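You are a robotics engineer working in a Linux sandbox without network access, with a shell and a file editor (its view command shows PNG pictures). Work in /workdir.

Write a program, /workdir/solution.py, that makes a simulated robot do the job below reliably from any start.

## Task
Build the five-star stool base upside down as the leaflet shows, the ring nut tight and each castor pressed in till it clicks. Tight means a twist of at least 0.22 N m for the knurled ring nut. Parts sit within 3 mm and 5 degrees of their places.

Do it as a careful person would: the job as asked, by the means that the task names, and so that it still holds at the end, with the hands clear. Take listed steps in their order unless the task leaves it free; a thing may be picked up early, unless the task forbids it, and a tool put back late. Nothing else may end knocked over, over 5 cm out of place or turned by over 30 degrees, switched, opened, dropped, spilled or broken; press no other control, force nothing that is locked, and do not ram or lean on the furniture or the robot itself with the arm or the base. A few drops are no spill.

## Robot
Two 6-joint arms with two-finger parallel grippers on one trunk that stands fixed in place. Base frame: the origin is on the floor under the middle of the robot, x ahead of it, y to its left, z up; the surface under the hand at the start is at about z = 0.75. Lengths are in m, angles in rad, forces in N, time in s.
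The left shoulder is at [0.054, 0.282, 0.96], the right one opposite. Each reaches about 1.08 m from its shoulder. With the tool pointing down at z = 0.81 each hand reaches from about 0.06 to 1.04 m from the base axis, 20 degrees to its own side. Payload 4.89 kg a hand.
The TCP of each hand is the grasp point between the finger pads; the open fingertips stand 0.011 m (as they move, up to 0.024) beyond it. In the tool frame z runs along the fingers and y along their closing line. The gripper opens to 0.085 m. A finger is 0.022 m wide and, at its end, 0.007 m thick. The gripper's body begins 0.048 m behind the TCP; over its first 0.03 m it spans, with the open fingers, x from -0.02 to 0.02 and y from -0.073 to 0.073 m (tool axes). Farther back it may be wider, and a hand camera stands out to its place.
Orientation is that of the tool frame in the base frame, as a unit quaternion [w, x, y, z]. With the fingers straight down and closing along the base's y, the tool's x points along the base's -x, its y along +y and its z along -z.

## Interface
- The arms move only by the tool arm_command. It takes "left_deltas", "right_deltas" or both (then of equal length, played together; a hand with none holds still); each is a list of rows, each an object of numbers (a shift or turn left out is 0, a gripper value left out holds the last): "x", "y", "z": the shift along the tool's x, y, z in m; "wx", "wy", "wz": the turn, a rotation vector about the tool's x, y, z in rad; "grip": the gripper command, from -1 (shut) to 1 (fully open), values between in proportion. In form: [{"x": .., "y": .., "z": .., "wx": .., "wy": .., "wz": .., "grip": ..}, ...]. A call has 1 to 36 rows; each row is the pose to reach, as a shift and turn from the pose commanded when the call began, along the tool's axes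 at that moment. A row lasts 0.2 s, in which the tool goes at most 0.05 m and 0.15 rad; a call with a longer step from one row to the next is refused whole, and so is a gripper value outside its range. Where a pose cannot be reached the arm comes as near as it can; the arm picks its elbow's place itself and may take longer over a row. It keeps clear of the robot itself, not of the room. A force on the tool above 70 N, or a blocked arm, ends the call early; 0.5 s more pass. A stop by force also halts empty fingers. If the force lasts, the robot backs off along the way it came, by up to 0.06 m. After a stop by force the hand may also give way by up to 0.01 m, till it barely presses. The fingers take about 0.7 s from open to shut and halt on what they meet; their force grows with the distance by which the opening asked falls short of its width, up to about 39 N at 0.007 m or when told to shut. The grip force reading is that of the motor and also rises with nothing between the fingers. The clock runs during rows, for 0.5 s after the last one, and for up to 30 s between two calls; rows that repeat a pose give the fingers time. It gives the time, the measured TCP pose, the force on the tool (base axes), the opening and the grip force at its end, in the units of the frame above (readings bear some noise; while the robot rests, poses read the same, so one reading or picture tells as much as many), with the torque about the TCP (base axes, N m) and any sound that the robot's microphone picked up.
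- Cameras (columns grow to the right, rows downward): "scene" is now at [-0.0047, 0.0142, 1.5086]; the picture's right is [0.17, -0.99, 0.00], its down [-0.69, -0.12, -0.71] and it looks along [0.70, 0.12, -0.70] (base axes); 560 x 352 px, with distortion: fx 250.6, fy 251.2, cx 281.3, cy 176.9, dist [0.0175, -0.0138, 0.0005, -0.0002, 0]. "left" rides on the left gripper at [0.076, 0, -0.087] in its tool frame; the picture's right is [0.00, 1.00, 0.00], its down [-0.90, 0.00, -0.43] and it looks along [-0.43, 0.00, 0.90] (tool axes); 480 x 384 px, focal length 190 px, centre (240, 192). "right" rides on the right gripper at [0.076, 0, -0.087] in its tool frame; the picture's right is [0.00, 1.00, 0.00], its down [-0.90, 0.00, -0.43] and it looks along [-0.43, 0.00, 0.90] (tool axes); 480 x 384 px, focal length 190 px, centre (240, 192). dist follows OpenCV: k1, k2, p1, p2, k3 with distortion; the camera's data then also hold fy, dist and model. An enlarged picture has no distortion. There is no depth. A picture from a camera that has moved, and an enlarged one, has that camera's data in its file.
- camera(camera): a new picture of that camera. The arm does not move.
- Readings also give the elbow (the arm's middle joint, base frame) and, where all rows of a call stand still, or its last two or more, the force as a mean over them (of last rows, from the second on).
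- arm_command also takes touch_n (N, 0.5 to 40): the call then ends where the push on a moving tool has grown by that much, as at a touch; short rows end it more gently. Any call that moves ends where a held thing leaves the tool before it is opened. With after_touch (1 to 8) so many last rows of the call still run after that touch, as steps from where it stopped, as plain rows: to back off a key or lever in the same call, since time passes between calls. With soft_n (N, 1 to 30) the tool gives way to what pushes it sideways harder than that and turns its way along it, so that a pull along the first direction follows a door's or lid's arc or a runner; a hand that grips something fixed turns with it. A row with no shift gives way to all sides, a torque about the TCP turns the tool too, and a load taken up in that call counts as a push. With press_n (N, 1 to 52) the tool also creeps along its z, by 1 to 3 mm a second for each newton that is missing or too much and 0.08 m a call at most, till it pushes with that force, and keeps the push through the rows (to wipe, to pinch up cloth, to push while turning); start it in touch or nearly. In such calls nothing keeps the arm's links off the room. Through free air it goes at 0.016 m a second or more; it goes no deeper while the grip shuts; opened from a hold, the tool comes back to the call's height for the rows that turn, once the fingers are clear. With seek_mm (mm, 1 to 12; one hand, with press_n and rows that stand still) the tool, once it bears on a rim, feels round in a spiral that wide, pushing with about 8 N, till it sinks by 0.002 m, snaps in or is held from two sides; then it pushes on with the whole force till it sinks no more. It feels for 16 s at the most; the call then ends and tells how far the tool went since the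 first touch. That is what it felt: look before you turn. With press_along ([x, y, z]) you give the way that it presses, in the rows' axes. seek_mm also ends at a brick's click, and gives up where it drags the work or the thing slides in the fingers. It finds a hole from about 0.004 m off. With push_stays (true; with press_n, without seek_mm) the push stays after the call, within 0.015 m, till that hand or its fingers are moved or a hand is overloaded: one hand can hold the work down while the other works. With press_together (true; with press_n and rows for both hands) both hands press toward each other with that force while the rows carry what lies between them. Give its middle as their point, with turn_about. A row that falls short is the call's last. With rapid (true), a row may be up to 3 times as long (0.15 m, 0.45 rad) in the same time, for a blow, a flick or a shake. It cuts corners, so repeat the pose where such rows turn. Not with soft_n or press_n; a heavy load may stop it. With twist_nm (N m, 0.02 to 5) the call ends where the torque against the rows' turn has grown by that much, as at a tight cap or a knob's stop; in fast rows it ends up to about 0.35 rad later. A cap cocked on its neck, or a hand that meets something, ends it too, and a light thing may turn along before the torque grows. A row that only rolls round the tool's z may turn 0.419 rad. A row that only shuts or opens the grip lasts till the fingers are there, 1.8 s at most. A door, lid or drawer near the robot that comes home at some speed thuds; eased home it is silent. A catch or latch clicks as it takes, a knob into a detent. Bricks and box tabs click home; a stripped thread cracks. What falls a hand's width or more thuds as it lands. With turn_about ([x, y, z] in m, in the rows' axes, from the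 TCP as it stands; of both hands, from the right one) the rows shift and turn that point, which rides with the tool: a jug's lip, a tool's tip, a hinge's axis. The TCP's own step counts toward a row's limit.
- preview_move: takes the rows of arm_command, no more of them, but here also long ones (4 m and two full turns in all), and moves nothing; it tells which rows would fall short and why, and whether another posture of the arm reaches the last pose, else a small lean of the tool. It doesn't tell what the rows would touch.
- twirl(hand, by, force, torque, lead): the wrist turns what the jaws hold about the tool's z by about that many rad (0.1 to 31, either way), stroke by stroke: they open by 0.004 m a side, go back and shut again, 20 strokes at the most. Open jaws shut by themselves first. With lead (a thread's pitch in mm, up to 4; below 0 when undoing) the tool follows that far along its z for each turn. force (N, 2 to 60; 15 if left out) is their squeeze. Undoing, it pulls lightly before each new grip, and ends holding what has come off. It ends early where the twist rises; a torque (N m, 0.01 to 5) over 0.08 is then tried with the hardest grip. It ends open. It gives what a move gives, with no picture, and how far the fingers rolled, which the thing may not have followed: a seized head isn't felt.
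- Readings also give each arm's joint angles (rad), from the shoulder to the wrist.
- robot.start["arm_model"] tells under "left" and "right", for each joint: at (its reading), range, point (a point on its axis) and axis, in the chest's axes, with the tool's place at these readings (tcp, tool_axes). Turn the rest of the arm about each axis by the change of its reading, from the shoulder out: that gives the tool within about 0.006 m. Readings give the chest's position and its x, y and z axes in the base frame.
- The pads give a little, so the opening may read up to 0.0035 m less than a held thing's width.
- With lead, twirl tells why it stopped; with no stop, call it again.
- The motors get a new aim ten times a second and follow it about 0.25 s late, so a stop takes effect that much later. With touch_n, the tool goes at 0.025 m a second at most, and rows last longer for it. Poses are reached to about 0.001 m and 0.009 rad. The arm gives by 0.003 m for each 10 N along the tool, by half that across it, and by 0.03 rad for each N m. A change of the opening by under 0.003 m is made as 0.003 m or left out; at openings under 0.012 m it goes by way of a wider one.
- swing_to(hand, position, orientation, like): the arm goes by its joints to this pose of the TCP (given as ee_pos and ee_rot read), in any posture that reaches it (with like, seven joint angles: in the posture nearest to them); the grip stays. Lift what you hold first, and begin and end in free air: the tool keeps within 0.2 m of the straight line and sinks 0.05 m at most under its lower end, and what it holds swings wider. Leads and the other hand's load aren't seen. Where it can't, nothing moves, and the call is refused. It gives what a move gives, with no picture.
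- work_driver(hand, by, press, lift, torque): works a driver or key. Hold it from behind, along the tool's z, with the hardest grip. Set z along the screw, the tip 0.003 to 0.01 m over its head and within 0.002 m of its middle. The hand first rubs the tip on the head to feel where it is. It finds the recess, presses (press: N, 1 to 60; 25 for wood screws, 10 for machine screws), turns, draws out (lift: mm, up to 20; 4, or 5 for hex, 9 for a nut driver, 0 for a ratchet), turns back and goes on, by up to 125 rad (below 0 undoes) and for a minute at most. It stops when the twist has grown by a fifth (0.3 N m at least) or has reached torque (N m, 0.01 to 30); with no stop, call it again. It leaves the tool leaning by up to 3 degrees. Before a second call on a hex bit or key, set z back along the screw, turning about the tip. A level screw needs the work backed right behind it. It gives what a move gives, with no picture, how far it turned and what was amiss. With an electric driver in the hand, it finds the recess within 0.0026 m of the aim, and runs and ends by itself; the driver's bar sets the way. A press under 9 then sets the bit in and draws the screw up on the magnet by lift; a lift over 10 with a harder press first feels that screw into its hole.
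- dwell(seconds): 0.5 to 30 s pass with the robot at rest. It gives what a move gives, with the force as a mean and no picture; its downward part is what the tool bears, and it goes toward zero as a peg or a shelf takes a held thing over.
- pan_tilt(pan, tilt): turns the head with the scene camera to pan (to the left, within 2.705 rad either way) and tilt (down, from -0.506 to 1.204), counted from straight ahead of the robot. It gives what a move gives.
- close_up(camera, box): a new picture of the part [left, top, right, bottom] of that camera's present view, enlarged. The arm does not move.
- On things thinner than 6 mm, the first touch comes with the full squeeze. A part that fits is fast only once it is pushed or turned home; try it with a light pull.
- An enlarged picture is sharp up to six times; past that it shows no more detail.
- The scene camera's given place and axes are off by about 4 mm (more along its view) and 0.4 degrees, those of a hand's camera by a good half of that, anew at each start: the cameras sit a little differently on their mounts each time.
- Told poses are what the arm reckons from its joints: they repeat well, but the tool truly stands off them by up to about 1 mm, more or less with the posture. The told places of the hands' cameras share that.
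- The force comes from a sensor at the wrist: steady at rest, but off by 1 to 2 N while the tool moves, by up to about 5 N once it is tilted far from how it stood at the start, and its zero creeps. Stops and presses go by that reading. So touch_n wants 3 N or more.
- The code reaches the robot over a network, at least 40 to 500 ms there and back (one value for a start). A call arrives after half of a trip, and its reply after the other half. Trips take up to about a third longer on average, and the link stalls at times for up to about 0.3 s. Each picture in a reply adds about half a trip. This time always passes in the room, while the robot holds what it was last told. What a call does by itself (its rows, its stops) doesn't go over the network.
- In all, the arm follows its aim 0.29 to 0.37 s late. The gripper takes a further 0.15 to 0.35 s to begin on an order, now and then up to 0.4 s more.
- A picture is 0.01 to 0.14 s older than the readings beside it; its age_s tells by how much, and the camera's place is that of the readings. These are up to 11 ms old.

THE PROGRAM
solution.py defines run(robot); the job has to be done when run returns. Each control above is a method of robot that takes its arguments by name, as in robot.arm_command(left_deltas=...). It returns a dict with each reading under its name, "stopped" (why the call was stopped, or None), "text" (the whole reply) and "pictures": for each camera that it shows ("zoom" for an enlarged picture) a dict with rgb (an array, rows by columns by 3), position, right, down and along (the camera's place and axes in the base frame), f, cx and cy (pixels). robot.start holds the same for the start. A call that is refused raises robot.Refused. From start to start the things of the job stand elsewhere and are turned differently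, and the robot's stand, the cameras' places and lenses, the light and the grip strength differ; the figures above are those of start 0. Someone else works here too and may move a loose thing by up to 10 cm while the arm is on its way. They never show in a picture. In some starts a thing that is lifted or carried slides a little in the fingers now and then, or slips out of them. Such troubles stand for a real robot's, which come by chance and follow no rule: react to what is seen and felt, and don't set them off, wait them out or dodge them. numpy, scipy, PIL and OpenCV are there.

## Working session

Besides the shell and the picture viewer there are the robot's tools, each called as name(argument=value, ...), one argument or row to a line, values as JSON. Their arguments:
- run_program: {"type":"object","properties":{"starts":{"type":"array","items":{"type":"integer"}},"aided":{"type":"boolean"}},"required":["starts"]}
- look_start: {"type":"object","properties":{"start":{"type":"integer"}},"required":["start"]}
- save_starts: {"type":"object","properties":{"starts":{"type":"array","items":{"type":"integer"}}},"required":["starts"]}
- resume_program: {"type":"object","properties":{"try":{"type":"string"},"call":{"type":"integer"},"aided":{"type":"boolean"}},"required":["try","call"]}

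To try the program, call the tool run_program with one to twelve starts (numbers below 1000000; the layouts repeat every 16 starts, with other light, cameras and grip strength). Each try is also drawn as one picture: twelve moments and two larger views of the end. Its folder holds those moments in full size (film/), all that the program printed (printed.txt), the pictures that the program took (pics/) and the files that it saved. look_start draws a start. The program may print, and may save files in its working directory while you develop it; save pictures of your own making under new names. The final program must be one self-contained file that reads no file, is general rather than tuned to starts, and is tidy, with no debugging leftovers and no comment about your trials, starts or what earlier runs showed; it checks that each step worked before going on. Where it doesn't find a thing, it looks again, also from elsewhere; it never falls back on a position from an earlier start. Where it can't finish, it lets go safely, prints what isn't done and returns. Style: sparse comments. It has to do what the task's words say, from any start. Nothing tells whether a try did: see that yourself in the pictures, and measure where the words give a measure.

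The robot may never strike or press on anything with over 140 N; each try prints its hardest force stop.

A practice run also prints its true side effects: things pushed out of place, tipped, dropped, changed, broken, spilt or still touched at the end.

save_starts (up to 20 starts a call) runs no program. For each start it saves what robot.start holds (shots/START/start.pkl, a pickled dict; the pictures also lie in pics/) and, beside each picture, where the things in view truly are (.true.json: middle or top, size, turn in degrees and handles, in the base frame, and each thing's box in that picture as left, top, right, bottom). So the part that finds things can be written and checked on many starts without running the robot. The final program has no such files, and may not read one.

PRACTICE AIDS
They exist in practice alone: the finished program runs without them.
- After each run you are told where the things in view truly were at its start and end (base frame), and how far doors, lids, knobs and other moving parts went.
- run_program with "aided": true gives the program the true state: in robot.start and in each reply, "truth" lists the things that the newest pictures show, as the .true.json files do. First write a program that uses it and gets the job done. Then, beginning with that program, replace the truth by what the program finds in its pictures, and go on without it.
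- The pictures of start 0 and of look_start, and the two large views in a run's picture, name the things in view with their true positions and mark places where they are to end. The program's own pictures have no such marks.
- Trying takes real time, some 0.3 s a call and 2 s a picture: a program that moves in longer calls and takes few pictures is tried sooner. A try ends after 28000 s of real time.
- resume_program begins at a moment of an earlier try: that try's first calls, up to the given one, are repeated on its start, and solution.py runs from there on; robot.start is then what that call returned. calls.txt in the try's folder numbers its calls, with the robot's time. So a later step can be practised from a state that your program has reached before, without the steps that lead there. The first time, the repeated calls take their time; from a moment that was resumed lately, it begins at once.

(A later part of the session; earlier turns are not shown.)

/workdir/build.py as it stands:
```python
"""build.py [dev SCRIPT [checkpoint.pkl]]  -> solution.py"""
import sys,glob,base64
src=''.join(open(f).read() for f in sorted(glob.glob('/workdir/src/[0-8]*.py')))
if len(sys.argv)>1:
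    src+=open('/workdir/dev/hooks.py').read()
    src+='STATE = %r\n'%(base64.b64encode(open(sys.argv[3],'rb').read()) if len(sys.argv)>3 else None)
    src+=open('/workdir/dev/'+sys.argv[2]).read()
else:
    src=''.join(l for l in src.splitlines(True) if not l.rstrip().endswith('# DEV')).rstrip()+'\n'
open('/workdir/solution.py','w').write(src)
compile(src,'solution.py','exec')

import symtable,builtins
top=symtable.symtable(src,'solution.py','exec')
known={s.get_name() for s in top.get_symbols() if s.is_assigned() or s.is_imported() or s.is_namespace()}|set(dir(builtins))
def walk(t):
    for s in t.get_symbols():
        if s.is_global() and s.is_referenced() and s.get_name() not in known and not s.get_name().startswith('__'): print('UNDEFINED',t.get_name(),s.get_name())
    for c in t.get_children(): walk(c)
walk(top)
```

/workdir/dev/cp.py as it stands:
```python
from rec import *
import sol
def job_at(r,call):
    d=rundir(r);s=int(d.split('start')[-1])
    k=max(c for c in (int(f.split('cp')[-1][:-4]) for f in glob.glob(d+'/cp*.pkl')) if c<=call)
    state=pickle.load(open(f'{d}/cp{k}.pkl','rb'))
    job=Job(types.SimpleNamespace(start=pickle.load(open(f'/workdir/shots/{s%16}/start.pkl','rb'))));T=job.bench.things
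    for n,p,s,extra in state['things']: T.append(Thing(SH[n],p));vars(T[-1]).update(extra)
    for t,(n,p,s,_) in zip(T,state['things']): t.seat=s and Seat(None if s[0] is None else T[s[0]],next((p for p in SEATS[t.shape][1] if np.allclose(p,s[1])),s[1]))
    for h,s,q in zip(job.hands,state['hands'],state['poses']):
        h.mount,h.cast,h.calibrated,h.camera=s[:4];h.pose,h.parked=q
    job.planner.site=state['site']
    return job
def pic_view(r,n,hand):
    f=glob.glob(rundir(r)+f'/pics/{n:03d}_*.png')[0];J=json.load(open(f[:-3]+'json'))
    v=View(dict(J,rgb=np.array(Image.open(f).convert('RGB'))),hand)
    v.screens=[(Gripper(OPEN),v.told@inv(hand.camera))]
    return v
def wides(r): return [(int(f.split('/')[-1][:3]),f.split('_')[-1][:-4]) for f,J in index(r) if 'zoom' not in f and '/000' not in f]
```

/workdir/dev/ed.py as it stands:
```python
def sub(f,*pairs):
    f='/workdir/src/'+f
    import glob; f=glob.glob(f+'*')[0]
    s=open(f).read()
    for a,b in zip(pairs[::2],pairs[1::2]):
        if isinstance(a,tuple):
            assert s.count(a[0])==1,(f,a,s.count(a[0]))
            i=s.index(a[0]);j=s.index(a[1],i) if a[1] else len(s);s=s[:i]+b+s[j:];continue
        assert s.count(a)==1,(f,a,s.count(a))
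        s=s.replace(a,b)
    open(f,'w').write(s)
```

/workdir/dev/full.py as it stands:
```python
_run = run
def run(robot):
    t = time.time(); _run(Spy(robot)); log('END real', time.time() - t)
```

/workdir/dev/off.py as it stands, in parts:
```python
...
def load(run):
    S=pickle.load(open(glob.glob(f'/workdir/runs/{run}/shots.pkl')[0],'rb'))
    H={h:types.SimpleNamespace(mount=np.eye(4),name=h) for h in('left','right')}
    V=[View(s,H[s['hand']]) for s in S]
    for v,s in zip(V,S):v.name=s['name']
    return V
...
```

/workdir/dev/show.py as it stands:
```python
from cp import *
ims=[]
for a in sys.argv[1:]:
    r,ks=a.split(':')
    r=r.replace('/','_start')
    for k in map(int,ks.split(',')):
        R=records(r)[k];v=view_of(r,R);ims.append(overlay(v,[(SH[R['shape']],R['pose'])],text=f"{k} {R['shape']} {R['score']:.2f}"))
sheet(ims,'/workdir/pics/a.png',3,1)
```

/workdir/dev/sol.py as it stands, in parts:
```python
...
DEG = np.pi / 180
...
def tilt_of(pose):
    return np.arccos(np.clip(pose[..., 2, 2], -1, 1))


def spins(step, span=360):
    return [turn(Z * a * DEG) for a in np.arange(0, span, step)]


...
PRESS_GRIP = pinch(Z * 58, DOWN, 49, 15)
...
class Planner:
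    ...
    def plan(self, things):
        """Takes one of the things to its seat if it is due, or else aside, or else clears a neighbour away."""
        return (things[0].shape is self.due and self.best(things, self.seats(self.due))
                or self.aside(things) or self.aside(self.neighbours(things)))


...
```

```bash
cd /workdir/dev && cat > e1.py <<'E'
from ed import sub
sub('70',
"        if (plan.grip is PRESS_GRIP and not thing.home\n", "        if (plan.grip is PRESS_GRIP and not thing.home and tilt_of(hand.pose) > 174 * DEG\n")
sub('20', "3.0, 3.3", "3.0, 3.6", "spins(6, 72), 8.0", "spins(6, 72), 10.0")
E
python3 e1.py; cd ..; awk -F'[[ ]' '$2>=405 && $2<=416' runs/048_start105/log.txt | cut -c1-175; python3 - <<'E'
import pickle
T=pickle.load(open('/workdir/runs/048_start105/truth.pkl','rb'))
for c,tr in T:
    if 410<=c<=430: print(c,[(t['centre'],t['yaw']) for t in tr if 'castor' in t['name'] and t['centre'][2]<0.8])
E
cd dev; python3 show.py 048/105:153
```

```text
[405 t852 c116]   press 12 [0.54 0.76 5.23] [-2.7  0.7 12.4]
[406 t854 c116]   press 20 [0.66 0.78 5.03] [-3.9 -1.5 19.1]
[407 t857 c116]   press 26 [0.56 0.75 5.23] [-5.2 -2.5 26.5]
[408 t859 c116]    EXTRA arm_command {'heard': 'snap'}
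[408 t859 c116]   press 32 [-0.02  0.9   4.23] [-5.7 -3.  29.8]
[412 t868 c117]   see#153 castor 0.87 moved [-1.33 -0.61 -0.58] [-0.   -0.   -0.41] at [ 591.94 -175.94  781.67] tilt 90.0
[412 t868 c117] carry castor right cost 5.11 [ 648.64 -196.35  781.67] to seat [560.81 118.43 766.38] tilts 42.0 48.0
[414 t873 c117]    STOP arm_command stopped in row 2 (right hand): TOUCH
[414 t873 c117] SETBACK the fingers did not get round a castor
412 [([0.636, -0.188, 0.783], 55.0), ([0.712, -0.127, 0.783], -57.0), ([0.809, -0.202, 0.783], -67.0)]
421 [([0.636, -0.188, 0.783], 55.0), ([0.712, -0.127, 0.783], -57.0), ([0.809, -0.202, 0.783], -67.0)]
423 [([0.636, -0.188, 0.783], 55.0), ([0.712, -0.127, 0.783], -57.0), ([0.809, -0.202, 0.783], -67.0)]
424 [([0.636, -0.188, 0.783], 55.0), ([0.712, -0.127, 0.783], -57.0), ([0.809, -0.202, 0.783], -67.0)]
425 [([0.636, -0.188, 0.783], 55.0), ([0.712, -0.127, 0.783], -57.0), ([0.809, -0.202, 0.783], -67.0)]
426 [([0.636, -0.188, 0.783], 55.0), ([0.712, -0.127, 0.783], -57.0), ([0.809, -0.202, 0.783], -67.0)]
427 [([0.636, -0.188, 0.783], 55.0), ([0.712, -0.127, 0.783], -57.0), ([0.809, -0.202, 0.783], -67.0)]
430 [([0.636, -0.188, 0.783], 55.0), ([0.712, -0.127, 0.783], -57.0), ([0.809, -0.202, 0.783], -67.0)]
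```

View /workdir/pics/a.png

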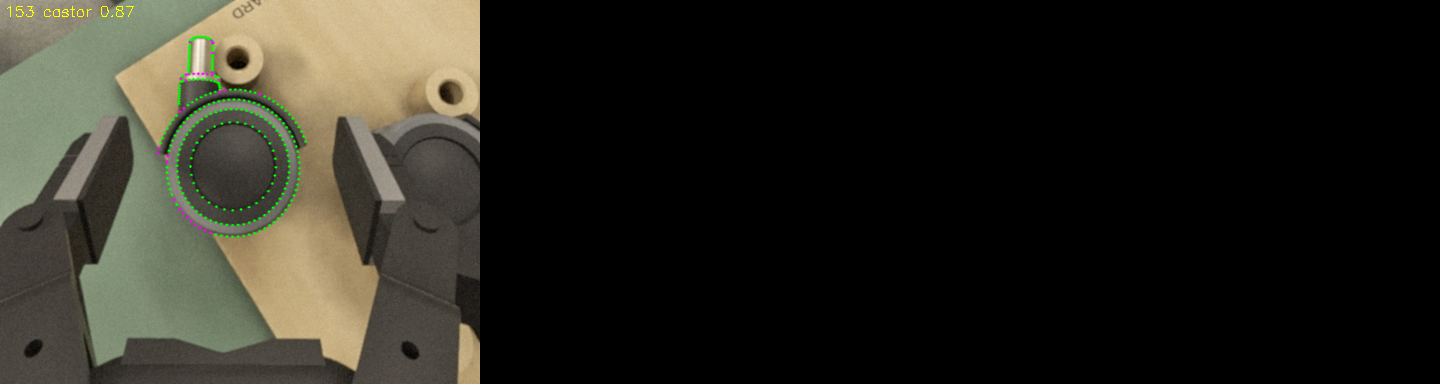

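```bash
cd /workdir && python3 build.py dev full.py
```

```text
(no output)
```

run_program(
  starts=[109,110,111,112,113,114,115,116,117,118,119,120],
  aided=true,
)

```text
start 109: the program ran to its end; ended at 1201 s after 606 calls; force stops 0; side effects: none; picture: runs/049_start109/film.png
truly, at the start (base frame, m): slotted hub middle [0.73, 0.259, 0.783], turned -146.0 degrees; aluminium leg middle [0.625, 0.561, 0.777], turned -90.0 degrees; nylon sleeve middle [0.552, -0.095, 0.76], turned 55.0 degrees; aluminium leg middle [0.681, 0.561, 0.777], turned -90.0 degrees; nylon sleeve middle [0.662, 0.012, 0.76], turned 148.0 degrees; aluminium leg middle [0.737, 0.562, 0.777], turned -90.0 degrees; nylon sleeve middle [0.615, -0.073, 0.771], turned 90.0 degrees; aluminium leg middle [0.793, 0.562, 0.777], turned -90.0 degrees; nylon sleeve middle [0.786, -0.045, 0.771], turned 60.0 degrees; aluminium leg middle [0.849, 0.562, 0.777], turned -90.0 degrees; nylon sleeve middle [0.944, 0.013, 0.762], turned -159.0 degrees; retaining plate middle [0.94, 0.608, 0.767], turned -90.0 degrees; push-in castor middle [0.562, -0.197, 0.78], turned 170.0 degrees; push-in castor middle [0.681, -0.14, 0.789], turned 71.0 degrees; push-in castor middle [0.664, -0.264, 0.774], turned 127.0 degrees; push-in castor middle [0.801, -0.151, 0.783], turned 159.0 degrees
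truly, at the end (base frame, m): slotted hub middle [0.737, 0.221, 0.783], turned -130.0 degrees; aluminium leg middle [0.763, 0.107, 0.768], turned -76.0 degrees; aluminium leg middle [0.642, 0.299, 0.768], turned 140.0 degrees; nylon sleeve middle [0.782, 0.034, 0.776], turned 121.0 degrees; aluminium leg middle [0.778, 0.334, 0.768], turned 68.0 degrees; aluminium leg middle [0.852, 0.216, 0.768], turned -4.0 degrees; nylon sleeve middle [0.584, 0.348, 0.776], turned 80.0 degrees; aluminium leg middle [0.633, 0.16, 0.768], turned -148.0 degrees; nylon sleeve middle [0.928, 0.21, 0.776], turned -151.0 degrees; retaining plate middle [0.733, 0.224, 0.794], turned -121.0 degrees; push-in castor middle [0.944, 0.209, 0.81], turned -4.0 degrees; push-in castor middle [0.555, 0.112, 0.81], turned -148.0 degrees; push-in castor middle [0.572, 0.358, 0.81], turned 140.0 degrees; push-in castor middle [0.813, 0.418, 0.81], turned 67.0 degrees; push-in castor middle [0.786, 0.019, 0.81], turned -75.0 degrees; knurled ring nut middle [0.734, 0.223, 0.809], turned 8.0 degrees
The base is built.

start 110: the program ran to its end; ended at 1425 s after 713 calls; force stops 0; side effects: none; picture: runs/049_start110/film.png
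truly, at the start (base frame, m): slotted hub middle [0.835, 0.383, 0.783], turned 99.0 degrees; aluminium leg middle [0.611, 0.681, 0.777], turned -91.0 degrees; nylon sleeve middle [0.777, 0.021, 0.771], turned 62.0 degrees; aluminium leg middle [0.667, 0.68, 0.777], turned -91.0 degrees; nylon sleeve middle [0.705, 0.035, 0.771], turned 23.0 degrees; aluminium leg middle [0.723, 0.679, 0.777], turned -91.0 degrees; nylon sleeve middle [0.763, 0.082, 0.771], turned 11.0 degrees; aluminium leg middle [0.779, 0.678, 0.777], turned -91.0 degrees; nylon sleeve middle [0.865, 0.192, 0.762], turned -33.0 degrees; aluminium leg middle [0.835, 0.677, 0.777], turned -91.0 degrees; nylon sleeve middle [0.821, 0.123, 0.762], turned 151.0 degrees; retaining plate middle [0.927, 0.721, 0.767], turned -91.0 degrees; push-in castor middle [0.613, -0.108, 0.783], turned 27.0 degrees; push-in castor middle [0.615, -0.017, 0.783], turned 30.0 degrees; push-in castor middle [0.75, -0.085, 0.803], turned -90.0 degrees; push-in castor middle [0.852, -0.025, 0.783], turned -81.0 degrees
truly, at the end (base frame, m): slotted hub middle [0.725, 0.331, 0.783], turned 87.0 degrees; aluminium leg middle [0.636, 0.405, 0.768], turned 141.0 degrees; nylon sleeve middle [0.577, 0.453, 0.776], turned 100.0 degrees; aluminium leg middle [0.771, 0.442, 0.768], turned 70.0 degrees; nylon sleeve middle [0.779, 0.142, 0.776], turned 26.0 degrees; aluminium leg middle [0.629, 0.265, 0.768], turned -147.0 degrees; nylon sleeve middle [0.566, 0.224, 0.776], turned 16.0 degrees; aluminium leg middle [0.848, 0.325, 0.768], turned -2.0 degrees; nylon sleeve middle [0.924, 0.322, 0.776], turned -16.0 degrees; aluminium leg middle [0.76, 0.216, 0.768], turned -75.0 degrees; nylon sleeve middle [0.797, 0.513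, 0.776], turned 177.0 degrees; retaining plate middle [0.729, 0.329, 0.794], turned -123.0 degrees; push-in castor middle [0.783, 0.127, 0.81], turned -75.0 degrees; push-in castor middle [0.565, 0.462, 0.81], turned 141.0 degrees; push-in castor middle [0.803, 0.528, 0.81], turned 69.0 degrees; push-in castor middle [0.553, 0.215, 0.81], turned -146.0 degrees
The base is built.

start 111: the program ran to its end; ended at 1212 s after 609 calls; force stops 0; side effects: none; picture: runs/049_start111/film.png
truly, at the start (base frame, m): slotted hub middle [0.746, 0.217, 0.783], turned -163.0 degrees; aluminium leg middle [0.607, 0.574, 0.777], turned -90.0 degrees; nylon sleeve middle [0.646, 0.022, 0.759], turned 180.0 degrees; aluminium leg middle [0.663, 0.574, 0.777], turned -90.0 degrees; nylon sleeve middle [0.621, -0.122, 0.771], turned -1.0 degrees; aluminium leg middle [0.719, 0.574, 0.777], turned -90.0 degrees; nylon sleeve middle [0.595, -0.032, 0.771], turned -178.0 degrees; aluminium leg middle [0.775, 0.574, 0.777], turned -90.0 degrees; nylon sleeve middle [0.865, 0.067, 0.762], turned -16.0 degrees; aluminium leg middle [0.831, 0.574, 0.777], turned -90.0 degrees; nylon sleeve middle [0.907, 0.013, 0.762], turned -147.0 degrees; retaining plate middle [0.922, 0.62, 0.767], turned -90.0 degrees; push-in castor middle [0.57, -0.202, 0.783], turned -135.0 degrees; push-in castor middle [0.716, -0.1, 0.783], turned 150.0 degrees; push-in castor middle [0.74, -0.199, 0.783], turned 55.0 degrees; push-in castor middle [0.876, -0.139, 0.783], turned -147.0 degrees
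truly, at the end (base frame, m): slotted hub middle [0.731, 0.226, 0.783], turned -129.0 degrees; aluminium leg middle [0.635, 0.303, 0.768], turned 141.0 degrees; nylon sleeve middle [0.78, 0.041, 0.776], turned 154.0 degrees; aluminium leg middle [0.77, 0.341, 0.768], turned 70.0 degrees; aluminium leg middle [0.76, 0.114, 0.768], turned -75.0 degrees; nylon sleeve middle [0.924, 0.221, 0.776], turned -152.0 degrees; aluminium leg middle [0.848, 0.224, 0.768], turned -2.0 degrees; nylon sleeve middle [0.797, 0.412, 0.776], turned 11.0 degrees; aluminium leg middle [0.629, 0.163, 0.768], turned -146.0 degrees; nylon sleeve middle [0.566, 0.121, 0.776], turned -146.0 degrees; retaining plate middle [0.729, 0.229, 0.794], turned -121.0 degrees; push-in castor middle [0.554, 0.112, 0.81], turned -144.0 degrees; push-in castor middle [0.802, 0.426, 0.81], turned 70.0 degrees; push-in castor middle [0.784, 0.026, 0.81], turned -75.0 degrees; push-in castor middle [0.563, 0.36, 0.81], turned 142.0 degrees; push-in castor middle [0.939, 0.22, 0.81], turned -2.0 degrees
The base is built.

start 112: the program ran to its end; ended at 1431 s after 647 calls; force stops 0; side effects: none; picture: runs/049_start112/film.png
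truly, at the start (base frame, m): slotted hub middle [0.823, 0.167, 0.783], turned -49.0 degrees; aluminium leg middle [0.607, 0.525, 0.777], turned -90.0 degrees; nylon sleeve middle [0.58, -0.252, 0.771], turned -141.0 degrees; aluminium leg middle [0.663, 0.525, 0.777], turned -90.0 degrees; nylon sleeve middle [0.763, -0.091, 0.771], turned -55.0 degrees; aluminium leg middle [0.719, 0.525, 0.777], turned -90.0 degrees; nylon sleeve middle [0.715, -0.09, 0.771], turned -56.0 degrees; aluminium leg middle [0.775, 0.525, 0.777], turned -90.0 degrees; nylon sleeve middle [0.796, -0.011, 0.762], turned 110.0 degrees; aluminium leg middle [0.831, 0.525, 0.777], turned -90.0 degrees; nylon sleeve middle [0.897, -0.112, 0.771], turned -69.0 degrees; retaining plate middle [0.922, 0.57, 0.767], turned -90.0 degrees; push-in castor middle [0.591, -0.164, 0.785], turned 168.0 degrees; push-in castor middle [0.668, -0.158, 0.803], turned -91.0 degrees; push-in castor middle [0.82, -0.256, 0.783], turned -62.0 degrees; push-in castor middle [1.004, -0.111, 0.774], turned 104.0 degrees
truly, at the end (base frame, m): slotted hub middle [0.726, 0.185, 0.783], turned -56.0 degrees; aluminium leg middle [0.764, 0.295, 0.768], turned 69.0 degrees; aluminium leg middle [0.63, 0.256, 0.768], turned 142.0 degrees; nylon sleeve middle [0.57, 0.303, 0.776], turned -38.0 degrees; aluminium leg middle [0.843, 0.179, 0.768], turned -2.0 degrees; nylon sleeve middle [0.919, 0.176, 0.776], turned -44.0 degrees; aluminium leg middle [0.756, 0.068, 0.768], turned -74.0 degrees; nylon sleeve middle [0.791, 0.366, 0.776], turned 135.0 degrees; aluminium leg middle [0.624, 0.116, 0.768], turned -146.0 degrees; nylon sleeve middle [0.777, -0.005, 0.776], turned -72.0 degrees; retaining plate middle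 [0.723, 0.183, 0.794], turned -118.0 degrees; push-in castor middle [0.797, 0.381, 0.81], turned 70.0 degrees; push-in castor middle [0.548, 0.065, 0.81], turned -145.0 degrees; push-in castor middle [0.558, 0.312, 0.81], turned 142.0 degrees; push-in castor middle [0.934, 0.175, 0.81], turned -1.0 degrees; push-in castor middle [0.782, -0.02, 0.81], turned -74.0 degrees
Trying again: a hub slipped out of the fingers.
Trying again: a leg slipped out of the fingers.
The base is built.

start 113: the program ran to its end; ended at 1398 s after 685 calls; force stops 0; side effects: none; picture: runs/049_start113/film.png
truly, at the start (base frame, m): slotted hub middle [0.809, 0.273, 0.783], turned -174.0 degrees; aluminium leg middle [0.626, 0.58, 0.777], turned -93.0 degrees; nylon sleeve middle [0.565, -0.012, 0.762], turned 71.0 degrees; aluminium leg middle [0.682, 0.577, 0.777], turned -93.0 degrees; nylon sleeve middle [0.778, -0.046, 0.771], turned 5.0 degrees; aluminium leg middle [0.738, 0.574, 0.777], turned -93.0 degrees; nylon sleeve middle [0.655, -0.113, 0.771], turned -121.0 degrees; aluminium leg middle [0.794, 0.57, 0.777], turned -93.0 degrees; nylon sleeve middle [0.986, -0.011, 0.762], turned 156.0 degrees; aluminium leg middle [0.849, 0.567, 0.777], turned -93.0 degrees; nylon sleeve middle [0.849, -0.034, 0.771], turned -93.0 degrees; push-in castor middle [0.616, -0.193, 0.783], turned 24.0 degrees; push-in castor middle [0.591, -0.107, 0.783], turned -160.0 degrees; push-in castor middle [0.77, -0.205, 0.784], turned -29.0 degrees; push-in castor middle [0.82, -0.113, 0.803], turned -90.0 degrees; push-in castor middle [0.954, -0.163, 0.782], turned 113.0 degrees
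truly, at the end (base frame, m): slotted hub middle [0.737, 0.222, 0.783], turned 159.0 degrees; aluminium leg middle [0.77, 0.111, 0.768], turned -75.0 degrees; nylon sleeve middle [0.575, 0.119, 0.776], turned 75.0 degrees; aluminium leg middle [0.646, 0.301, 0.768], turned 141.0 degrees; nylon sleeve middle [0.808, 0.407, 0.776], turned 46.0 degrees; aluminium leg middle [0.781, 0.337, 0.768], turned 69.0 degrees; nylon sleeve middle [0.587, 0.349, 0.776], turned -85.0 degrees; aluminium leg middle [0.858, 0.22, 0.768], turned -3.0 degrees; nylon sleeve middle [0.789, 0.039, 0.776], turned 163.0 degrees; aluminium leg middle [0.638, 0.16, 0.768], turned -147.0 degrees; nylon sleeve middle [0.934, 0.215, 0.776], turned -80.0 degrees; retaining plate middle [0.738, 0.226, 0.794], turned -120.0 degrees; push-in castor middle [0.575, 0.359, 0.81], turned 140.0 degrees; push-in castor middle [0.561, 0.111, 0.81], turned -147.0 degrees; push-in castor middle [0.814, 0.422, 0.81], turned 69.0 degrees; push-in castor middle [0.794, 0.023, 0.81], turned -74.0 degrees
Trying again: a leg slipped out of the fingers.
Trying again: a leg slipped out of the fingers.
Trying again: a castor slipped out of the fingers.
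The base is built.

start 114: the program ran to its end; ended at 1200 s after 608 calls; force stops 0; side effects: none; picture: runs/049_start114/film.png
truly, at the start (base frame, m): slotted hub middle [0.727, 0.112, 0.783], turned -71.0 degrees; aluminium leg middle [0.607, 0.475, 0.777], turned -90.0 degrees; nylon sleeve middle [0.77, -0.122, 0.771], turned -25.0 degrees; aluminium leg middle [0.663, 0.475, 0.777], turned -90.0 degrees; nylon sleeve middle [0.608, -0.181, 0.771], turned 158.0 degrees; aluminium leg middle [0.719, 0.475, 0.777], turned -90.0 degrees; nylon sleeve middle [0.738, -0.186, 0.771], turned 117.0 degrees; aluminium leg middle [0.775, 0.475, 0.777], turned -90.0 degrees; nylon sleeve middle [0.982, -0.141, 0.762], turned 117.0 degrees; aluminium leg middle [0.831, 0.475, 0.777], turned -90.0 degrees; nylon sleeve middle [0.805, -0.021, 0.762], turned -22.0 degrees; retaining plate middle [0.922, 0.52, 0.767], turned -90.0 degrees; push-in castor middle [0.628, -0.287, 0.783], turned -25.0 degrees; push-in castor middle [0.636, -0.112, 0.783], turned 69.0 degrees; push-in castor middle [0.718, -0.267, 0.784], turned 172.0 degrees; push-in castor middle [0.82, -0.213, 0.803], turned -90.0 degrees
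truly, at the end (base frame, m): slotted hub middle [0.722, 0.131, 0.783], turned -58.0 degrees; aluminium leg middle [0.627, 0.206, 0.768], turned 140.0 degrees; nylon sleeve middle [0.913, 0.114, 0.776], turned -21.0 degrees; aluminium leg middle [0.763, 0.239, 0.768], turned 68.0 degrees; nylon sleeve middle [0.569, 0.255, 0.776], turned -177.0 degrees; aluminium leg middle [0.838, 0.12, 0.768], turned -4.0 degrees; aluminium leg middle [0.747, 0.013, 0.768], turned -76.0 degrees; nylon sleeve middle [0.765, -0.06, 0.776], turned 157.0 degrees; aluminium leg middle [0.616, 0.066, 0.768], turned -149.0 degrees; nylon sleeve middle [0.792, 0.309, 0.776], turned -6.0 degrees; retaining plate middle [0.719, 0.128, 0.794], turned -105.0 degrees; push-in castor middle [0.538, 0.019, 0.81], turned -149.0 degrees; push-in castor middle [0.929, 0.114, 0.81], turned -3.0 degrees; push-in castor middle [0.798, 0.323, 0.81], turned 67.0 degrees; push-in castor middle [0.769, -0.076, 0.81], turned -76.0 degrees; push-in castor middle [0.557, 0.265, 0.81], turned 139.0 degrees
The base is built.

start 115: the program ran to its end; ended at 1141 s after 569 calls; force stops 0; side effects: none; picture: runs/049_start115/film.png
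truly, at the start (base frame, m): slotted hub middle [0.78, 0.237, 0.783], turned -13.0 degrees; aluminium leg middle [0.607, 0.574, 0.777], turned -90.0 degrees; nylon sleeve middle [0.683, -0.083, 0.772], turned 76.0 degrees; aluminium leg middle [0.663, 0.574, 0.777], turned -90.0 degrees; nylon sleeve middle [0.755, -0.104, 0.771], turned 113.0 degrees; aluminium leg middle [0.719, 0.574, 0.777], turned -90.0 degrees; nylon sleeve middle [0.683, -0.129, 0.771], turned -125.0 degrees; aluminium leg middle [0.775, 0.574, 0.777], turned -90.0 degrees; nylon sleeve middle [0.797, -0.049, 0.771], turned -14.0 degrees; aluminium leg middle [0.831, 0.574, 0.777], turned -90.0 degrees; nylon sleeve middle [0.918, -0.07, 0.771], turned 61.0 degrees; retaining plate middle [0.922, 0.62, 0.767], turned -90.0 degrees; push-in castor middle [0.599, -0.202, 0.783], turned 0.0 degrees; push-in castor middle [0.618, -0.112, 0.783], turned 12.0 degrees; push-in castor middle [0.702, -0.189, 0.783], turned 85.0 degrees; push-in castor middle [0.847, -0.108, 0.783], turned 69.0 degrees
truly, at the end (base frame, m): slotted hub middle [0.727, 0.233, 0.783], turned 16.0 degrees; aluminium leg middle [0.634, 0.302, 0.768], turned 143.0 degrees; nylon sleeve middle [0.924, 0.222, 0.776], turned 61.0 degrees; aluminium leg middle [0.769, 0.341, 0.768], turned 70.0 degrees; nylon sleeve middle [0.794, 0.412, 0.776], turned 150.0 degrees; aluminium leg middle [0.762, 0.114, 0.768], turned -73.0 degrees; aluminium leg middle [0.848, 0.225, 0.768], turned -2.0 degrees; nylon sleeve middle [0.574, 0.348, 0.776], turned 7.0 degrees; aluminium leg middle [0.629, 0.162, 0.768], turned -146.0 degrees; nylon sleeve middle [0.784, 0.042, 0.776], turned 64.0 degrees; retaining plate middle [0.729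, 0.228, 0.794], turned -122.0 degrees; push-in castor middle [0.789, 0.027, 0.81], turned -72.0 degrees; push-in castor middle [0.561, 0.357, 0.81], turned 142.0 degrees; push-in castor middle [0.554, 0.11, 0.81], turned -145.0 degrees; push-in castor middle [0.939, 0.222, 0.81], turned -1.0 degrees; push-in castor middle [0.799, 0.427, 0.81], turned 70.0 degrees
The base is built.

start 116: the program ran to its end; ended at 90 s after 100 calls; force stops 0; side effects: none; picture: runs/049_start116/film.png
truly, at the start (base frame, m): slotted hub middle [0.722, 0.17, 0.783], turned 45.0 degrees; aluminium leg middle [0.631, 0.547, 0.777], turned -87.0 degrees; nylon sleeve middle [0.647, -0.109, 0.771], turned -91.0 degrees; aluminium leg middle [0.687, 0.55, 0.777], turned -87.0 degrees; nylon sleeve middle [0.736, -0.064, 0.771], turned -96.0 degrees; aluminium leg middle [0.743, 0.553, 0.777], turned -87.0 degrees; nylon sleeve middle [0.728, 0.01, 0.759], turned -175.0 degrees; aluminium leg middle [0.799, 0.557, 0.777], turned -87.0 degrees; nylon sleeve middle [0.976, -0.074, 0.762], turned 18.0 degrees; aluminium leg middle [0.855, 0.56, 0.777], turned -87.0 degrees; nylon sleeve middle [0.841, -0.027, 0.771], turned 49.0 degrees; retaining plate middle [0.943, 0.611, 0.767], turned -87.0 degrees; push-in castor middle [0.595, -0.209, 0.783], turned -14.0 degrees; push-in castor middle [0.713, -0.13, 0.785], turned 36.0 degrees; push-in castor middle [0.795, -0.203, 0.783], turned -1.0 degrees; push-in castor middle [0.866, -0.117, 0.785], turned 175.0 degrees
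truly, at the end (base frame, m): slotted hub middle [0.722, 0.17, 0.783], turned 45.0 degrees; aluminium leg middle [0.631, 0.547, 0.777], turned -87.0 degrees; nylon sleeve middle [0.647, -0.109, 0.771], turned -91.0 degrees; aluminium leg middle [0.687, 0.55, 0.777], turned -87.0 degrees; nylon sleeve middle [0.736, -0.064, 0.771], turned -96.0 degrees; aluminium leg middle [0.743, 0.553, 0.777], turned -87.0 degrees; nylon sleeve middle [0.728, 0.01, 0.759], turned -175.0 degrees; aluminium leg middle [0.799, 0.557, 0.777], turned -87.0 degrees; nylon sleeve middle [0.976, -0.074, 0.762], turned 18.0 degrees; aluminium leg middle [0.855, 0.56, 0.777], turned -87.0 degrees; nylon sleeve middle [0.841, -0.027, 0.771], turned 49.0 degrees; retaining plate middle [0.943, 0.611, 0.767], turned -87.0 degrees; push-in castor middle [0.595, -0.209, 0.783], turned -14.0 degrees; push-in castor middle [0.713, -0.13, 0.785], turned 36.0 degrees; push-in castor middle [0.795, -0.203, 0.783], turned -1.0 degrees; push-in castor middle [0.866, -0.117, 0.785], turned 175.0 degrees
Trying again: the castor board was not found.
Trying again: the castor board was not found.
Trying again: the castor board was not found.
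Trying again: the castor board was not found.
Trying again: the castor board was not found.
Trying again: the castor board was not found.
Trying again: the castor board was not found.
Trying again: the castor board was not found.
Not done: fitting 1 x hub, fitting 5 x leg, fitting 1 x retaining plate, fitting 1 x ring nut, fitting 5 x sleeve, fitting 5 x castor

start 117: the program ran to its end; ended at 1315 s after 569 calls; force stops 0; side effects: none; picture: runs/049_start117/film.png
truly, at the start (base frame, m): slotted hub middle [0.797, 0.175, 0.783], turned -60.0 degrees; aluminium leg middle [0.62, 0.446, 0.777], turned -88.0 degrees; nylon sleeve middle [0.762, -0.221, 0.771], turned -83.0 degrees; aluminium leg middle [0.676, 0.448, 0.777], turned -88.0 degrees; nylon sleeve middle [0.71, -0.11, 0.771], turned 2.0 degrees; aluminium leg middle [0.732, 0.451, 0.777], turned -88.0 degrees; nylon sleeve middle [0.746, -0.137, 0.771], turned -90.0 degrees; aluminium leg middle [0.788, 0.453, 0.777], turned -88.0 degrees; nylon sleeve middle [0.842, 0.013, 0.762], turned -88.0 degrees; aluminium leg middle [0.844, 0.456, 0.777], turned -88.0 degrees; nylon sleeve middle [0.848, -0.116, 0.771], turned -81.0 degrees; retaining plate middle [0.933, 0.505, 0.767], turned -88.0 degrees; push-in castor middle [0.654, -0.222, 0.783], turned -131.0 degrees; push-in castor middle [0.595, -0.185, 0.783], turned -41.0 degrees; push-in castor middle [0.661, -0.349, 0.777], turned -130.0 degrees; push-in castor middle [0.82, -0.213, 0.803], turned -90.0 degrees
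truly, at the end (base frame, m): slotted hub middle [0.717, 0.121, 0.783], turned -57.0 degrees; aluminium leg middle [0.621, 0.194, 0.768], turned 141.0 degrees; aluminium leg middle [0.757, 0.23, 0.768], turned 69.0 degrees; nylon sleeve middle [0.785, 0.3, 0.776], turned 25.0 degrees; aluminium leg middle [0.744, 0.004, 0.768], turned -75.0 degrees; nylon sleeve middle [0.909, 0.108, 0.776], turned -82.0 degrees; aluminium leg middle [0.833, 0.112, 0.768], turned -3.0 degrees; nylon sleeve middle [0.563, 0.241, 0.776], turned -84.0 degrees; aluminium leg middle [0.614, 0.054, 0.768], turned -148.0 degrees; nylon sleeve middle [0.764, -0.069, 0.776], turned -75.0 degrees; retaining plate middle [0.713, 0.119, 0.794], turned -123.0 degrees; push-in castor middle [0.55, 0.251, 0.81], turned 142.0 degrees; push-in castor middle [0.79, 0.315, 0.81], turned 69.0 degrees; push-in castor middle [0.924, 0.107, 0.81], turned -2.0 degrees; push-in castor middle [0.768, -0.084, 0.81], turned -75.0 degrees; push-in castor middle [0.537, 0.005, 0.81], turned -147.0 degrees
The base is built.

start 118: the program ran to its end; ended at 1285 s after 627 calls; force stops 0; side effects: none; picture: runs/049_start118/film.png
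truly, at the start (base frame, m): slotted hub middle [0.774, 0.265, 0.783], turned 127.0 degrees; aluminium leg middle [0.627, 0.544, 0.777], turned -86.0 degrees; nylon sleeve middle [0.629, -0.051, 0.771], turned -111.0 degrees; aluminium leg middle [0.683, 0.548, 0.777], turned -86.0 degrees; nylon sleeve middle [0.594, -0.137, 0.771], turned -3.0 degrees; aluminium leg middle [0.739, 0.552, 0.777], turned -86.0 degrees; nylon sleeve middle [0.758, -0.118, 0.771], turned 51.0 degrees; aluminium leg middle [0.795, 0.556, 0.777], turned -86.0 degrees; nylon sleeve middle [0.983, -0.009, 0.762], turned 146.0 degrees; aluminium leg middle [0.851, 0.559, 0.777], turned -86.0 degrees; nylon sleeve middle [0.951, -0.109, 0.759], turned -151.0 degrees; retaining plate middle [0.938, 0.611, 0.767], turned -86.0 degrees; push-in castor middle [0.607, -0.198, 0.803], turned -86.0 degrees; push-in castor middle [0.672, -0.121, 0.803], turned -86.0 degrees; push-in castor middle [0.738, -0.199, 0.783], turned 33.0 degrees; push-in castor middle [0.812, -0.111, 0.803], turned -86.0 degrees
truly, at the end (base frame, m): slotted hub middle [0.718, 0.219, 0.783], turned 86.0 degrees; aluminium leg middle [0.753, 0.103, 0.768], turned -75.0 degrees; nylon sleeve middle [0.793, 0.4, 0.776], turned -70.0 degrees; aluminium leg middle [0.766, 0.33, 0.768], turned 69.0 degrees; nylon sleeve middle [0.918, 0.207, 0.776], turned 20.0 degrees; aluminium leg middle [0.842, 0.212, 0.768], turned -3.0 degrees; nylon sleeve middle [0.571, 0.342, 0.776], turned 84.0 degrees; aluminium leg middle [0.623, 0.153, 0.768], turned -146.0 degrees; nylon sleeve middle [0.56, 0.112, 0.776], turned 155.0 degrees; aluminium leg middle [0.63, 0.294, 0.768], turned 141.0 degrees; nylon sleeve middle [0.773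, 0.03, 0.776], turned -150.0 degrees; retaining plate middle [0.723, 0.218, 0.794], turned -119.0 degrees; push-in castor middle [0.559, 0.352, 0.81], turned 141.0 degrees; push-in castor middle [0.799, 0.415, 0.81], turned 69.0 degrees; push-in castor middle [0.933, 0.206, 0.81], turned -4.0 degrees; push-in castor middle [0.777, 0.015, 0.81], turned -76.0 degrees
Trying again: a leg slipped out of the fingers.
The base is built.

start 119: the program ran to its end; ended at 1264 s after 637 calls; force stops 0; side effects: none; picture: runs/049_start119/film.png
truly, at the start (base frame, m): slotted hub middle [0.837, 0.177, 0.783], turned 84.0 degrees; aluminium leg middle [0.607, 0.524, 0.777], turned -90.0 degrees; nylon sleeve middle [0.618, -0.113, 0.771], turned 58.0 degrees; aluminium leg middle [0.663, 0.524, 0.777], turned -90.0 degrees; nylon sleeve middle [0.552, -0.094, 0.759], turned -95.0 degrees; aluminium leg middle [0.719, 0.524, 0.777], turned -90.0 degrees; nylon sleeve middle [0.652, -0.049, 0.762], turned -91.0 degrees; aluminium leg middle [0.775, 0.524, 0.777], turned -90.0 degrees; nylon sleeve middle [0.798, -0.088, 0.771], turned -45.0 degrees; aluminium leg middle [0.831, 0.524, 0.777], turned -90.0 degrees; nylon sleeve middle [0.894, -0.141, 0.771], turned 5.0 degrees; retaining plate middle [0.922, 0.57, 0.767], turned -90.0 degrees; push-in castor middle [0.654, -0.202, 0.783], turned -27.0 degrees; push-in castor middle [0.741, -0.162, 0.783], turned -15.0 degrees; push-in castor middle [0.794, -0.24, 0.783], turned 7.0 degrees; push-in castor middle [0.968, -0.177, 0.774], turned 125.0 degrees
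truly, at the end (base frame, m): slotted hub middle [0.723, 0.18, 0.783], turned 87.0 degrees; aluminium leg middle [0.634, 0.255, 0.768], turned 141.0 degrees; aluminium leg middle [0.77, 0.291, 0.768], turned 69.0 degrees; aluminium leg middle [0.758, 0.065, 0.768], turned -75.0 degrees; nylon sleeve middle [0.576, 0.302, 0.776], turned -69.0 degrees; aluminium leg middle [0.846, 0.174, 0.768], turned -3.0 degrees; nylon sleeve middle [0.922, 0.17, 0.776], turned -33.0 degrees; aluminium leg middle [0.627, 0.115, 0.768], turned -147.0 degrees; nylon sleeve middle [0.777, -0.008, 0.776], turned 19.0 degrees; retaining plate middle [0.727, 0.18, 0.794], turned -121.0 degrees; push-in castor middle [0.563, 0.313, 0.81], turned 141.0 degrees; push-in castor middle [0.55, 0.065, 0.81], turned -147.0 degrees; push-in castor middle [0.937, 0.169, 0.81], turned -3.0 degrees; push-in castor middle [0.803, 0.376, 0.81], turned 69.0 degrees; push-in castor middle [0.781, -0.023, 0.81], turned -75.0 degrees; knurled ring nut middle [0.727, 0.18, 0.809], turned -75.0 degrees
The base is built.

start 120: the program ran to its end; ended at 1159 s after 597 calls; force stops 0; side effects: none; picture: runs/049_start120/film.png
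truly, at the start (base frame, m): slotted hub middle [0.76, 0.262, 0.783], turned 96.0 degrees; aluminium leg middle [0.632, 0.628, 0.777], turned -90.0 degrees; nylon sleeve middle [0.554, 0.023, 0.76], turned -105.0 degrees; aluminium leg middle [0.688, 0.628, 0.777], turned -90.0 degrees; nylon sleeve middle [0.649, 0.052, 0.762], turned 20.0 degrees; aluminium leg middle [0.744, 0.628, 0.777], turned -90.0 degrees; nylon sleeve middle [0.722, 0.0, 0.771], turned -82.0 degrees; aluminium leg middle [0.8, 0.629, 0.777], turned -90.0 degrees; nylon sleeve middle [0.85, 0.099, 0.762], turned -14.0 degrees; aluminium leg middle [0.856, 0.629, 0.777], turned -90.0 degrees; nylon sleeve middle [0.89, 0.03, 0.771], turned 171.0 degrees; push-in castor middle [0.549, -0.072, 0.778], turned -11.0 degrees; push-in castor middle [0.639, -0.043, 0.783], turned 8.0 degrees; push-in castor middle [0.723, -0.139, 0.783], turned 25.0 degrees; push-in castor middle [0.819, -0.063, 0.803], turned -90.0 degrees; push-in castor middle [0.916, -0.045, 0.783], turned -145.0 degrees
truly, at the end (base frame, m): slotted hub middle [0.728, 0.283, 0.783], turned 88.0 degrees; aluminium leg middle [0.764, 0.169, 0.768], turned -74.0 degrees; nylon sleeve middle [0.785, 0.096, 0.776], turned -94.0 degrees; aluminium leg middle [0.637, 0.356, 0.768], turned 142.0 degrees; nylon sleeve middle [0.927, 0.275, 0.776], turned 27.0 degrees; aluminium leg middle [0.773, 0.394, 0.768], turned 70.0 degrees; nylon sleeve middle [0.578, 0.403, 0.776], turned -38.0 degrees; aluminium leg middle [0.851, 0.279, 0.768], turned -2.0 degrees; nylon sleeve middle [0.799, 0.465, 0.776], turned 10.0 degrees; aluminium leg middle [0.633, 0.216, 0.768], turned -146.0 degrees; nylon sleeve middle [0.57, 0.174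, 0.776], turned -174.0 degrees; retaining plate middle [0.732, 0.283, 0.794], turned 69.0 degrees; push-in castor middle [0.942, 0.275, 0.81], turned -2.0 degrees; push-in castor middle [0.789, 0.081, 0.81], turned -74.0 degrees; push-in castor middle [0.557, 0.165, 0.81], turned -146.0 degrees; push-in castor middle [0.803, 0.48, 0.81], turned 74.0 degrees
The base is built.
```

```bash
cd /workdir; ls runs/049_start116 runs/049_start116/pics 2>&1 | head -30; head -20 runs/049_start116/log.txt; sed -n 30,150p src/30_vision.py; cat dev/cp.py
```

```text
runs/049_start116:
calls.txt
film
film.png
log.txt
pics
printed.txt
solution.py
truth.pkl

runs/049_start116/pics:
000_left.json
000_left.png
000_right.json
000_right.png
000_scene.json
000_scene.png
002_left.json
002_left.png
003_zoom.json
003_zoom.png
004_zoom.json
004_zoom.png
005_zoom.json
005_zoom.png
006_zoom.json
006_zoom.png
009_right.json
009_right.png
010_zoom.json
[12 t8 c3]   cand 0 leg board [791. 554. 759.] 0 0.92
[12 t8 c4] SETBACK the castor board was not found
[24 t17 c5] SETBACK the castor board was not found
[36 t27 c7] SETBACK the castor board was not found
[48 t37 c9]   cand 0 castor board [ 753. -120.  759.] 0 0.58
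[48 t37 c9] SETBACK the castor board was not found
[60 t47 c10] SETBACK the castor board was not found
[72 t56 c11]   cand 0 castor board [ 754. -121.  759.] 0 0.57
[72 t56 c11] SETBACK the castor board was not found
[84 t65 c13] SETBACK the castor board was not found
[96 t73 c14] SETBACK the castor board was not found
[100 t90 c14] END real 144.1
    def eye(self):
        return self.pose[:3, 3]

    def project(self, points):
        pose = self.pose
        local = (points - pose[:3, 3]) @ pose[:3, :3]
        return local[..., :2] / np.maximum(local[..., 2:], 1) * self.f + self.centre

    def ground(self, pixels, height):
        rays = np.column_stack([(pixels - self.centre) / self.f, np.ones(len(pixels))]) @ self.pose[:3, :3].T
        return self.eye + rays * (height - self.eye[2]) / np.minimum(rays[:, 2:], -0.01)

    def inset(self, points):
        pixels = self.project(points)
        return np.minimum(pixels, self.size - 1 - pixels).min(axis=-1)

    def scale(self, points):
        return self.f / np.maximum((points - self.eye) @ self.pose[:3, 2], 1)

    def merit(self, points, shape):
        """How well a part at these places shows: large, and not cut off."""
        whole = self.inset(points) / self.scale(points) / min(0.85 * shape.radius, 80)
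        return self.f / norm(points - self.eye, axis=-1) ** 2 * np.clip(whole, 0, 1) ** 4

    def screened(self, points):
        """Which points lie behind the fingers or another known thing."""
        hidden = np.zeros(len(points), bool)
        rays = unit(self.eye - points)
        for shape, pose in self.screens:
            offset = apply(pose, shape.middle) - points
            along = (offset * rays).sum(axis=1)
            near = (norm(offset - rays * along[:, None], axis=1) < shape.radius) & (along > -shape.radius)
            if near.any():
                steps = np.maximum(along[near, None] + np.arange(-shape.radius, shape.radius, 3), 2.5)
                probes = points[near, None] + rays[near, None] * steps[..., None]
                hidden[near] |= (shape.distance(pose, probes) < np.minimum(steps / 10 - 0.5, 0.7)).any(axis=1)
        return hidden

    @cached_property
    def gradient(self):
        soft = cv2.GaussianBlur(np.sqrt(self.rgb + 4) * 16, (0, 0), 0.8)
        return cv2.Sobel(soft, -1, 1, 0) / 8, cv2.Sobel(soft, -1, 0, 1) / 8

    @cached_property
    def noise(self):
        return max(2.5, 3.2 * np.percentile(norm(np.dstack(self.gradient), axis=2), 25))

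    @cached_property
    def tones(self):
        soft = np.log(cv2.GaussianBlur(self.rgb, (0, 0), 1.0) + 6)
        return soft[..., 1], soft[..., ::2] - soft[..., 1:2]

    def cast(self):
        """The camera's colour cast, from the green of the bench."""
        chroma = self.tones[1].reshape(-1, 2)
        greenness = np.minimum(-chroma[:, 0], -chroma[:, 1])
        return np.median(chroma[greenness > np.percentile(greenness, 82)], axis=0) - CHROMA['green']

    @cached_property
    def colours(self):
        light, chroma = self.tones
        kind = norm(chroma[..., None, :] - self.hand.cast - np.float32([*CHROMA.values()]), axis=3).argmin(axis=2)
        masks = {name: kind == k for k, name in enumerate(CHROMA)}
        bench = kind < 2
        light = light - np.median((light - 0.15 * kind)[bench] if bench.any() else light)
        masks['dark'], masks['light'] = masks['grey'] & (light < 0.05), masks['grey'] & (light > -0.1)
        return masks

    def silhouette(self, points):
        hull = cv2.convexHull(np.int32(self.project(points)))
        return cv2.fillConvexPoly(np.zeros(self.rgb.shape[:2], np.uint8), hull, 1) > 0

    def tinted(self, shape):
        return np.any([self.colours[colour] for colour in shape.colours], axis=0)

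    def share(self, shape, points, within=True, width=None):
        """How much of a patch round each point has the part's colours."""
        side = int((width or min(2 * shape.radius, 56)) * self.scale(points.mean(axis=0))) | 1
        u, v = np.clip(np.rint(self.project(points)), 0, self.size - 1).astype(int).T
        return cv2.blur(np.float32(self.tinted(shape) & within), (min(side, 999),) * 2)[v, u]

    def contrast(self, shape, pose):
        """How much more of its colours the part shows than its surroundings do."""
        inside = self.silhouette(apply(pose, shape.edges[:, :3]))
        outside = self.silhouette(around(apply(pose, shape.middle), shape.radius + 6)) & ~inside
        inner, outer = (self.tinted(shape)[part].sum() / (part.sum() + 1) for part in (inside, outside))
        return inner - outer

    def nearness(self, blur):
        """For each edge direction, how near each pixel is to such an edge; -1 beyond the picture."""
        blur = 1.4 ** round(np.log(max(blur, 1)) / np.log(1.4))
        if blur not in self.maps:
            gx, gy = self.gradient
            strongest = (gx * gx + gy * gy).argmax(axis=2)[..., None]
            gx, gy = (np.take_along_axis(g, strongest, 2)[..., 0] for g in (gx, gy))
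            found = cv2.Canny(np.int16(gx * 50), np.int16(gy * 50), 30 * self.noise, 50 * self.noise,
                              L2gradient=True) > 0
            angle = np.arctan2(gy, gx) / np.pi * BINS
            maps = []
            for k in range(BINS):
                alike = found & (np.abs((angle - k + BINS / 2) % BINS - BINS / 2) < 1.3)
                near = np.exp(-0.5 * (cv2.distanceTransform(np.uint8(~alike), cv2.DIST_L2, 3).clip(0, 99) / blur) ** 2)
                maps.append(np.pad(np.int8(near * 100), 1, constant_values=-1))
            self.maps[blur] = np.array(maps)
        return self.maps[blur]

    def edges_near(self, pixels, normals, reach):
        """The offset along each normal to the likeliest edge, and whether there is one."""
        steps = np.linspace(-reach, reach, 2 * int(min(4 * reach, 24)) + 1)
        probes = (pixels[:, None] + normals[:, None] * steps[:, None]).astype(np.float32)
        gx, gy = (cv2.remap(g, probes, None, cv2.INTER_CUBIC) for g in self.gradient)
        nx, ny = normals.T[..., None, None]
        across, along = norm(gx * nx + gy * ny, axis=2), norm(gy * nx - gx * ny, axis=2)
        peak = (across > self.noise) & (along < 0.5 * across)
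        peak[:, 1:-1] &= (across[:, 1:-1] >= across[:, :-2]) & (across[:, 1:-1] > across[:, 2:])
        peak[:, [0, -1]] = False
        merit = peak * np.sqrt(across) * np.exp(-(steps / reach) ** 2)
        return steps[merit.argmax(axis=1)], peak.any(axis=1)

    def visible(self, shape, pose):
        edges = shape.outline(apply(inv(pose), self.eye))
from rec import *
import sol
def job_at(r,call):
    d=rundir(r);s=int(d.split('start')[-1])
    k=max(c for c in (int(f.split('cp')[-1][:-4]) for f in glob.glob(d+'/cp*.pkl')) if c<=call)
    state=pickle.load(open(f'{d}/cp{k}.pkl','rb'))
    job=Job(types.SimpleNamespace(start=pickle.load(open(f'/workdir/shots/{s%16}/start.pkl','rb'))));T=job.bench.things
    for n,p,s,extra in state['things']: T.append(Thing(SH[n],p));vars(T[-1]).update(extra)
    for t,(n,p,s,_) in zip(T,state['things']): t.seat=s and Seat(None if s[0] is None else T[s[0]],next((p for p in SEATS[t.shape][1] if np.allclose(p,s[1])),s[1]))
    for h,s,q in zip(job.hands,state['hands'],state['poses']):
        h.mount,h.cast,h.calibrated,h.camera=s[:4];h.pose,h.parked=q
    job.planner.site=state['site']
    return job
def pic_view(r,n,hand):
    f=glob.glob(rundir(r)+f'/pics/{n:03d}_*.png')[0];J=json.load(open(f[:-3]+'json'))
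    v=View(dict(J,rgb=np.array(Image.open(f).convert('RGB'))),hand)
    v.screens=[(Gripper(OPEN),v.told@inv(hand.camera))]
    return v
def wides(r): return [(int(f.split('/')[-1][:3]),f.split('_')[-1][:-4]) for f,J in index(r) if 'zoom' not in f and '/000' not in f]
```

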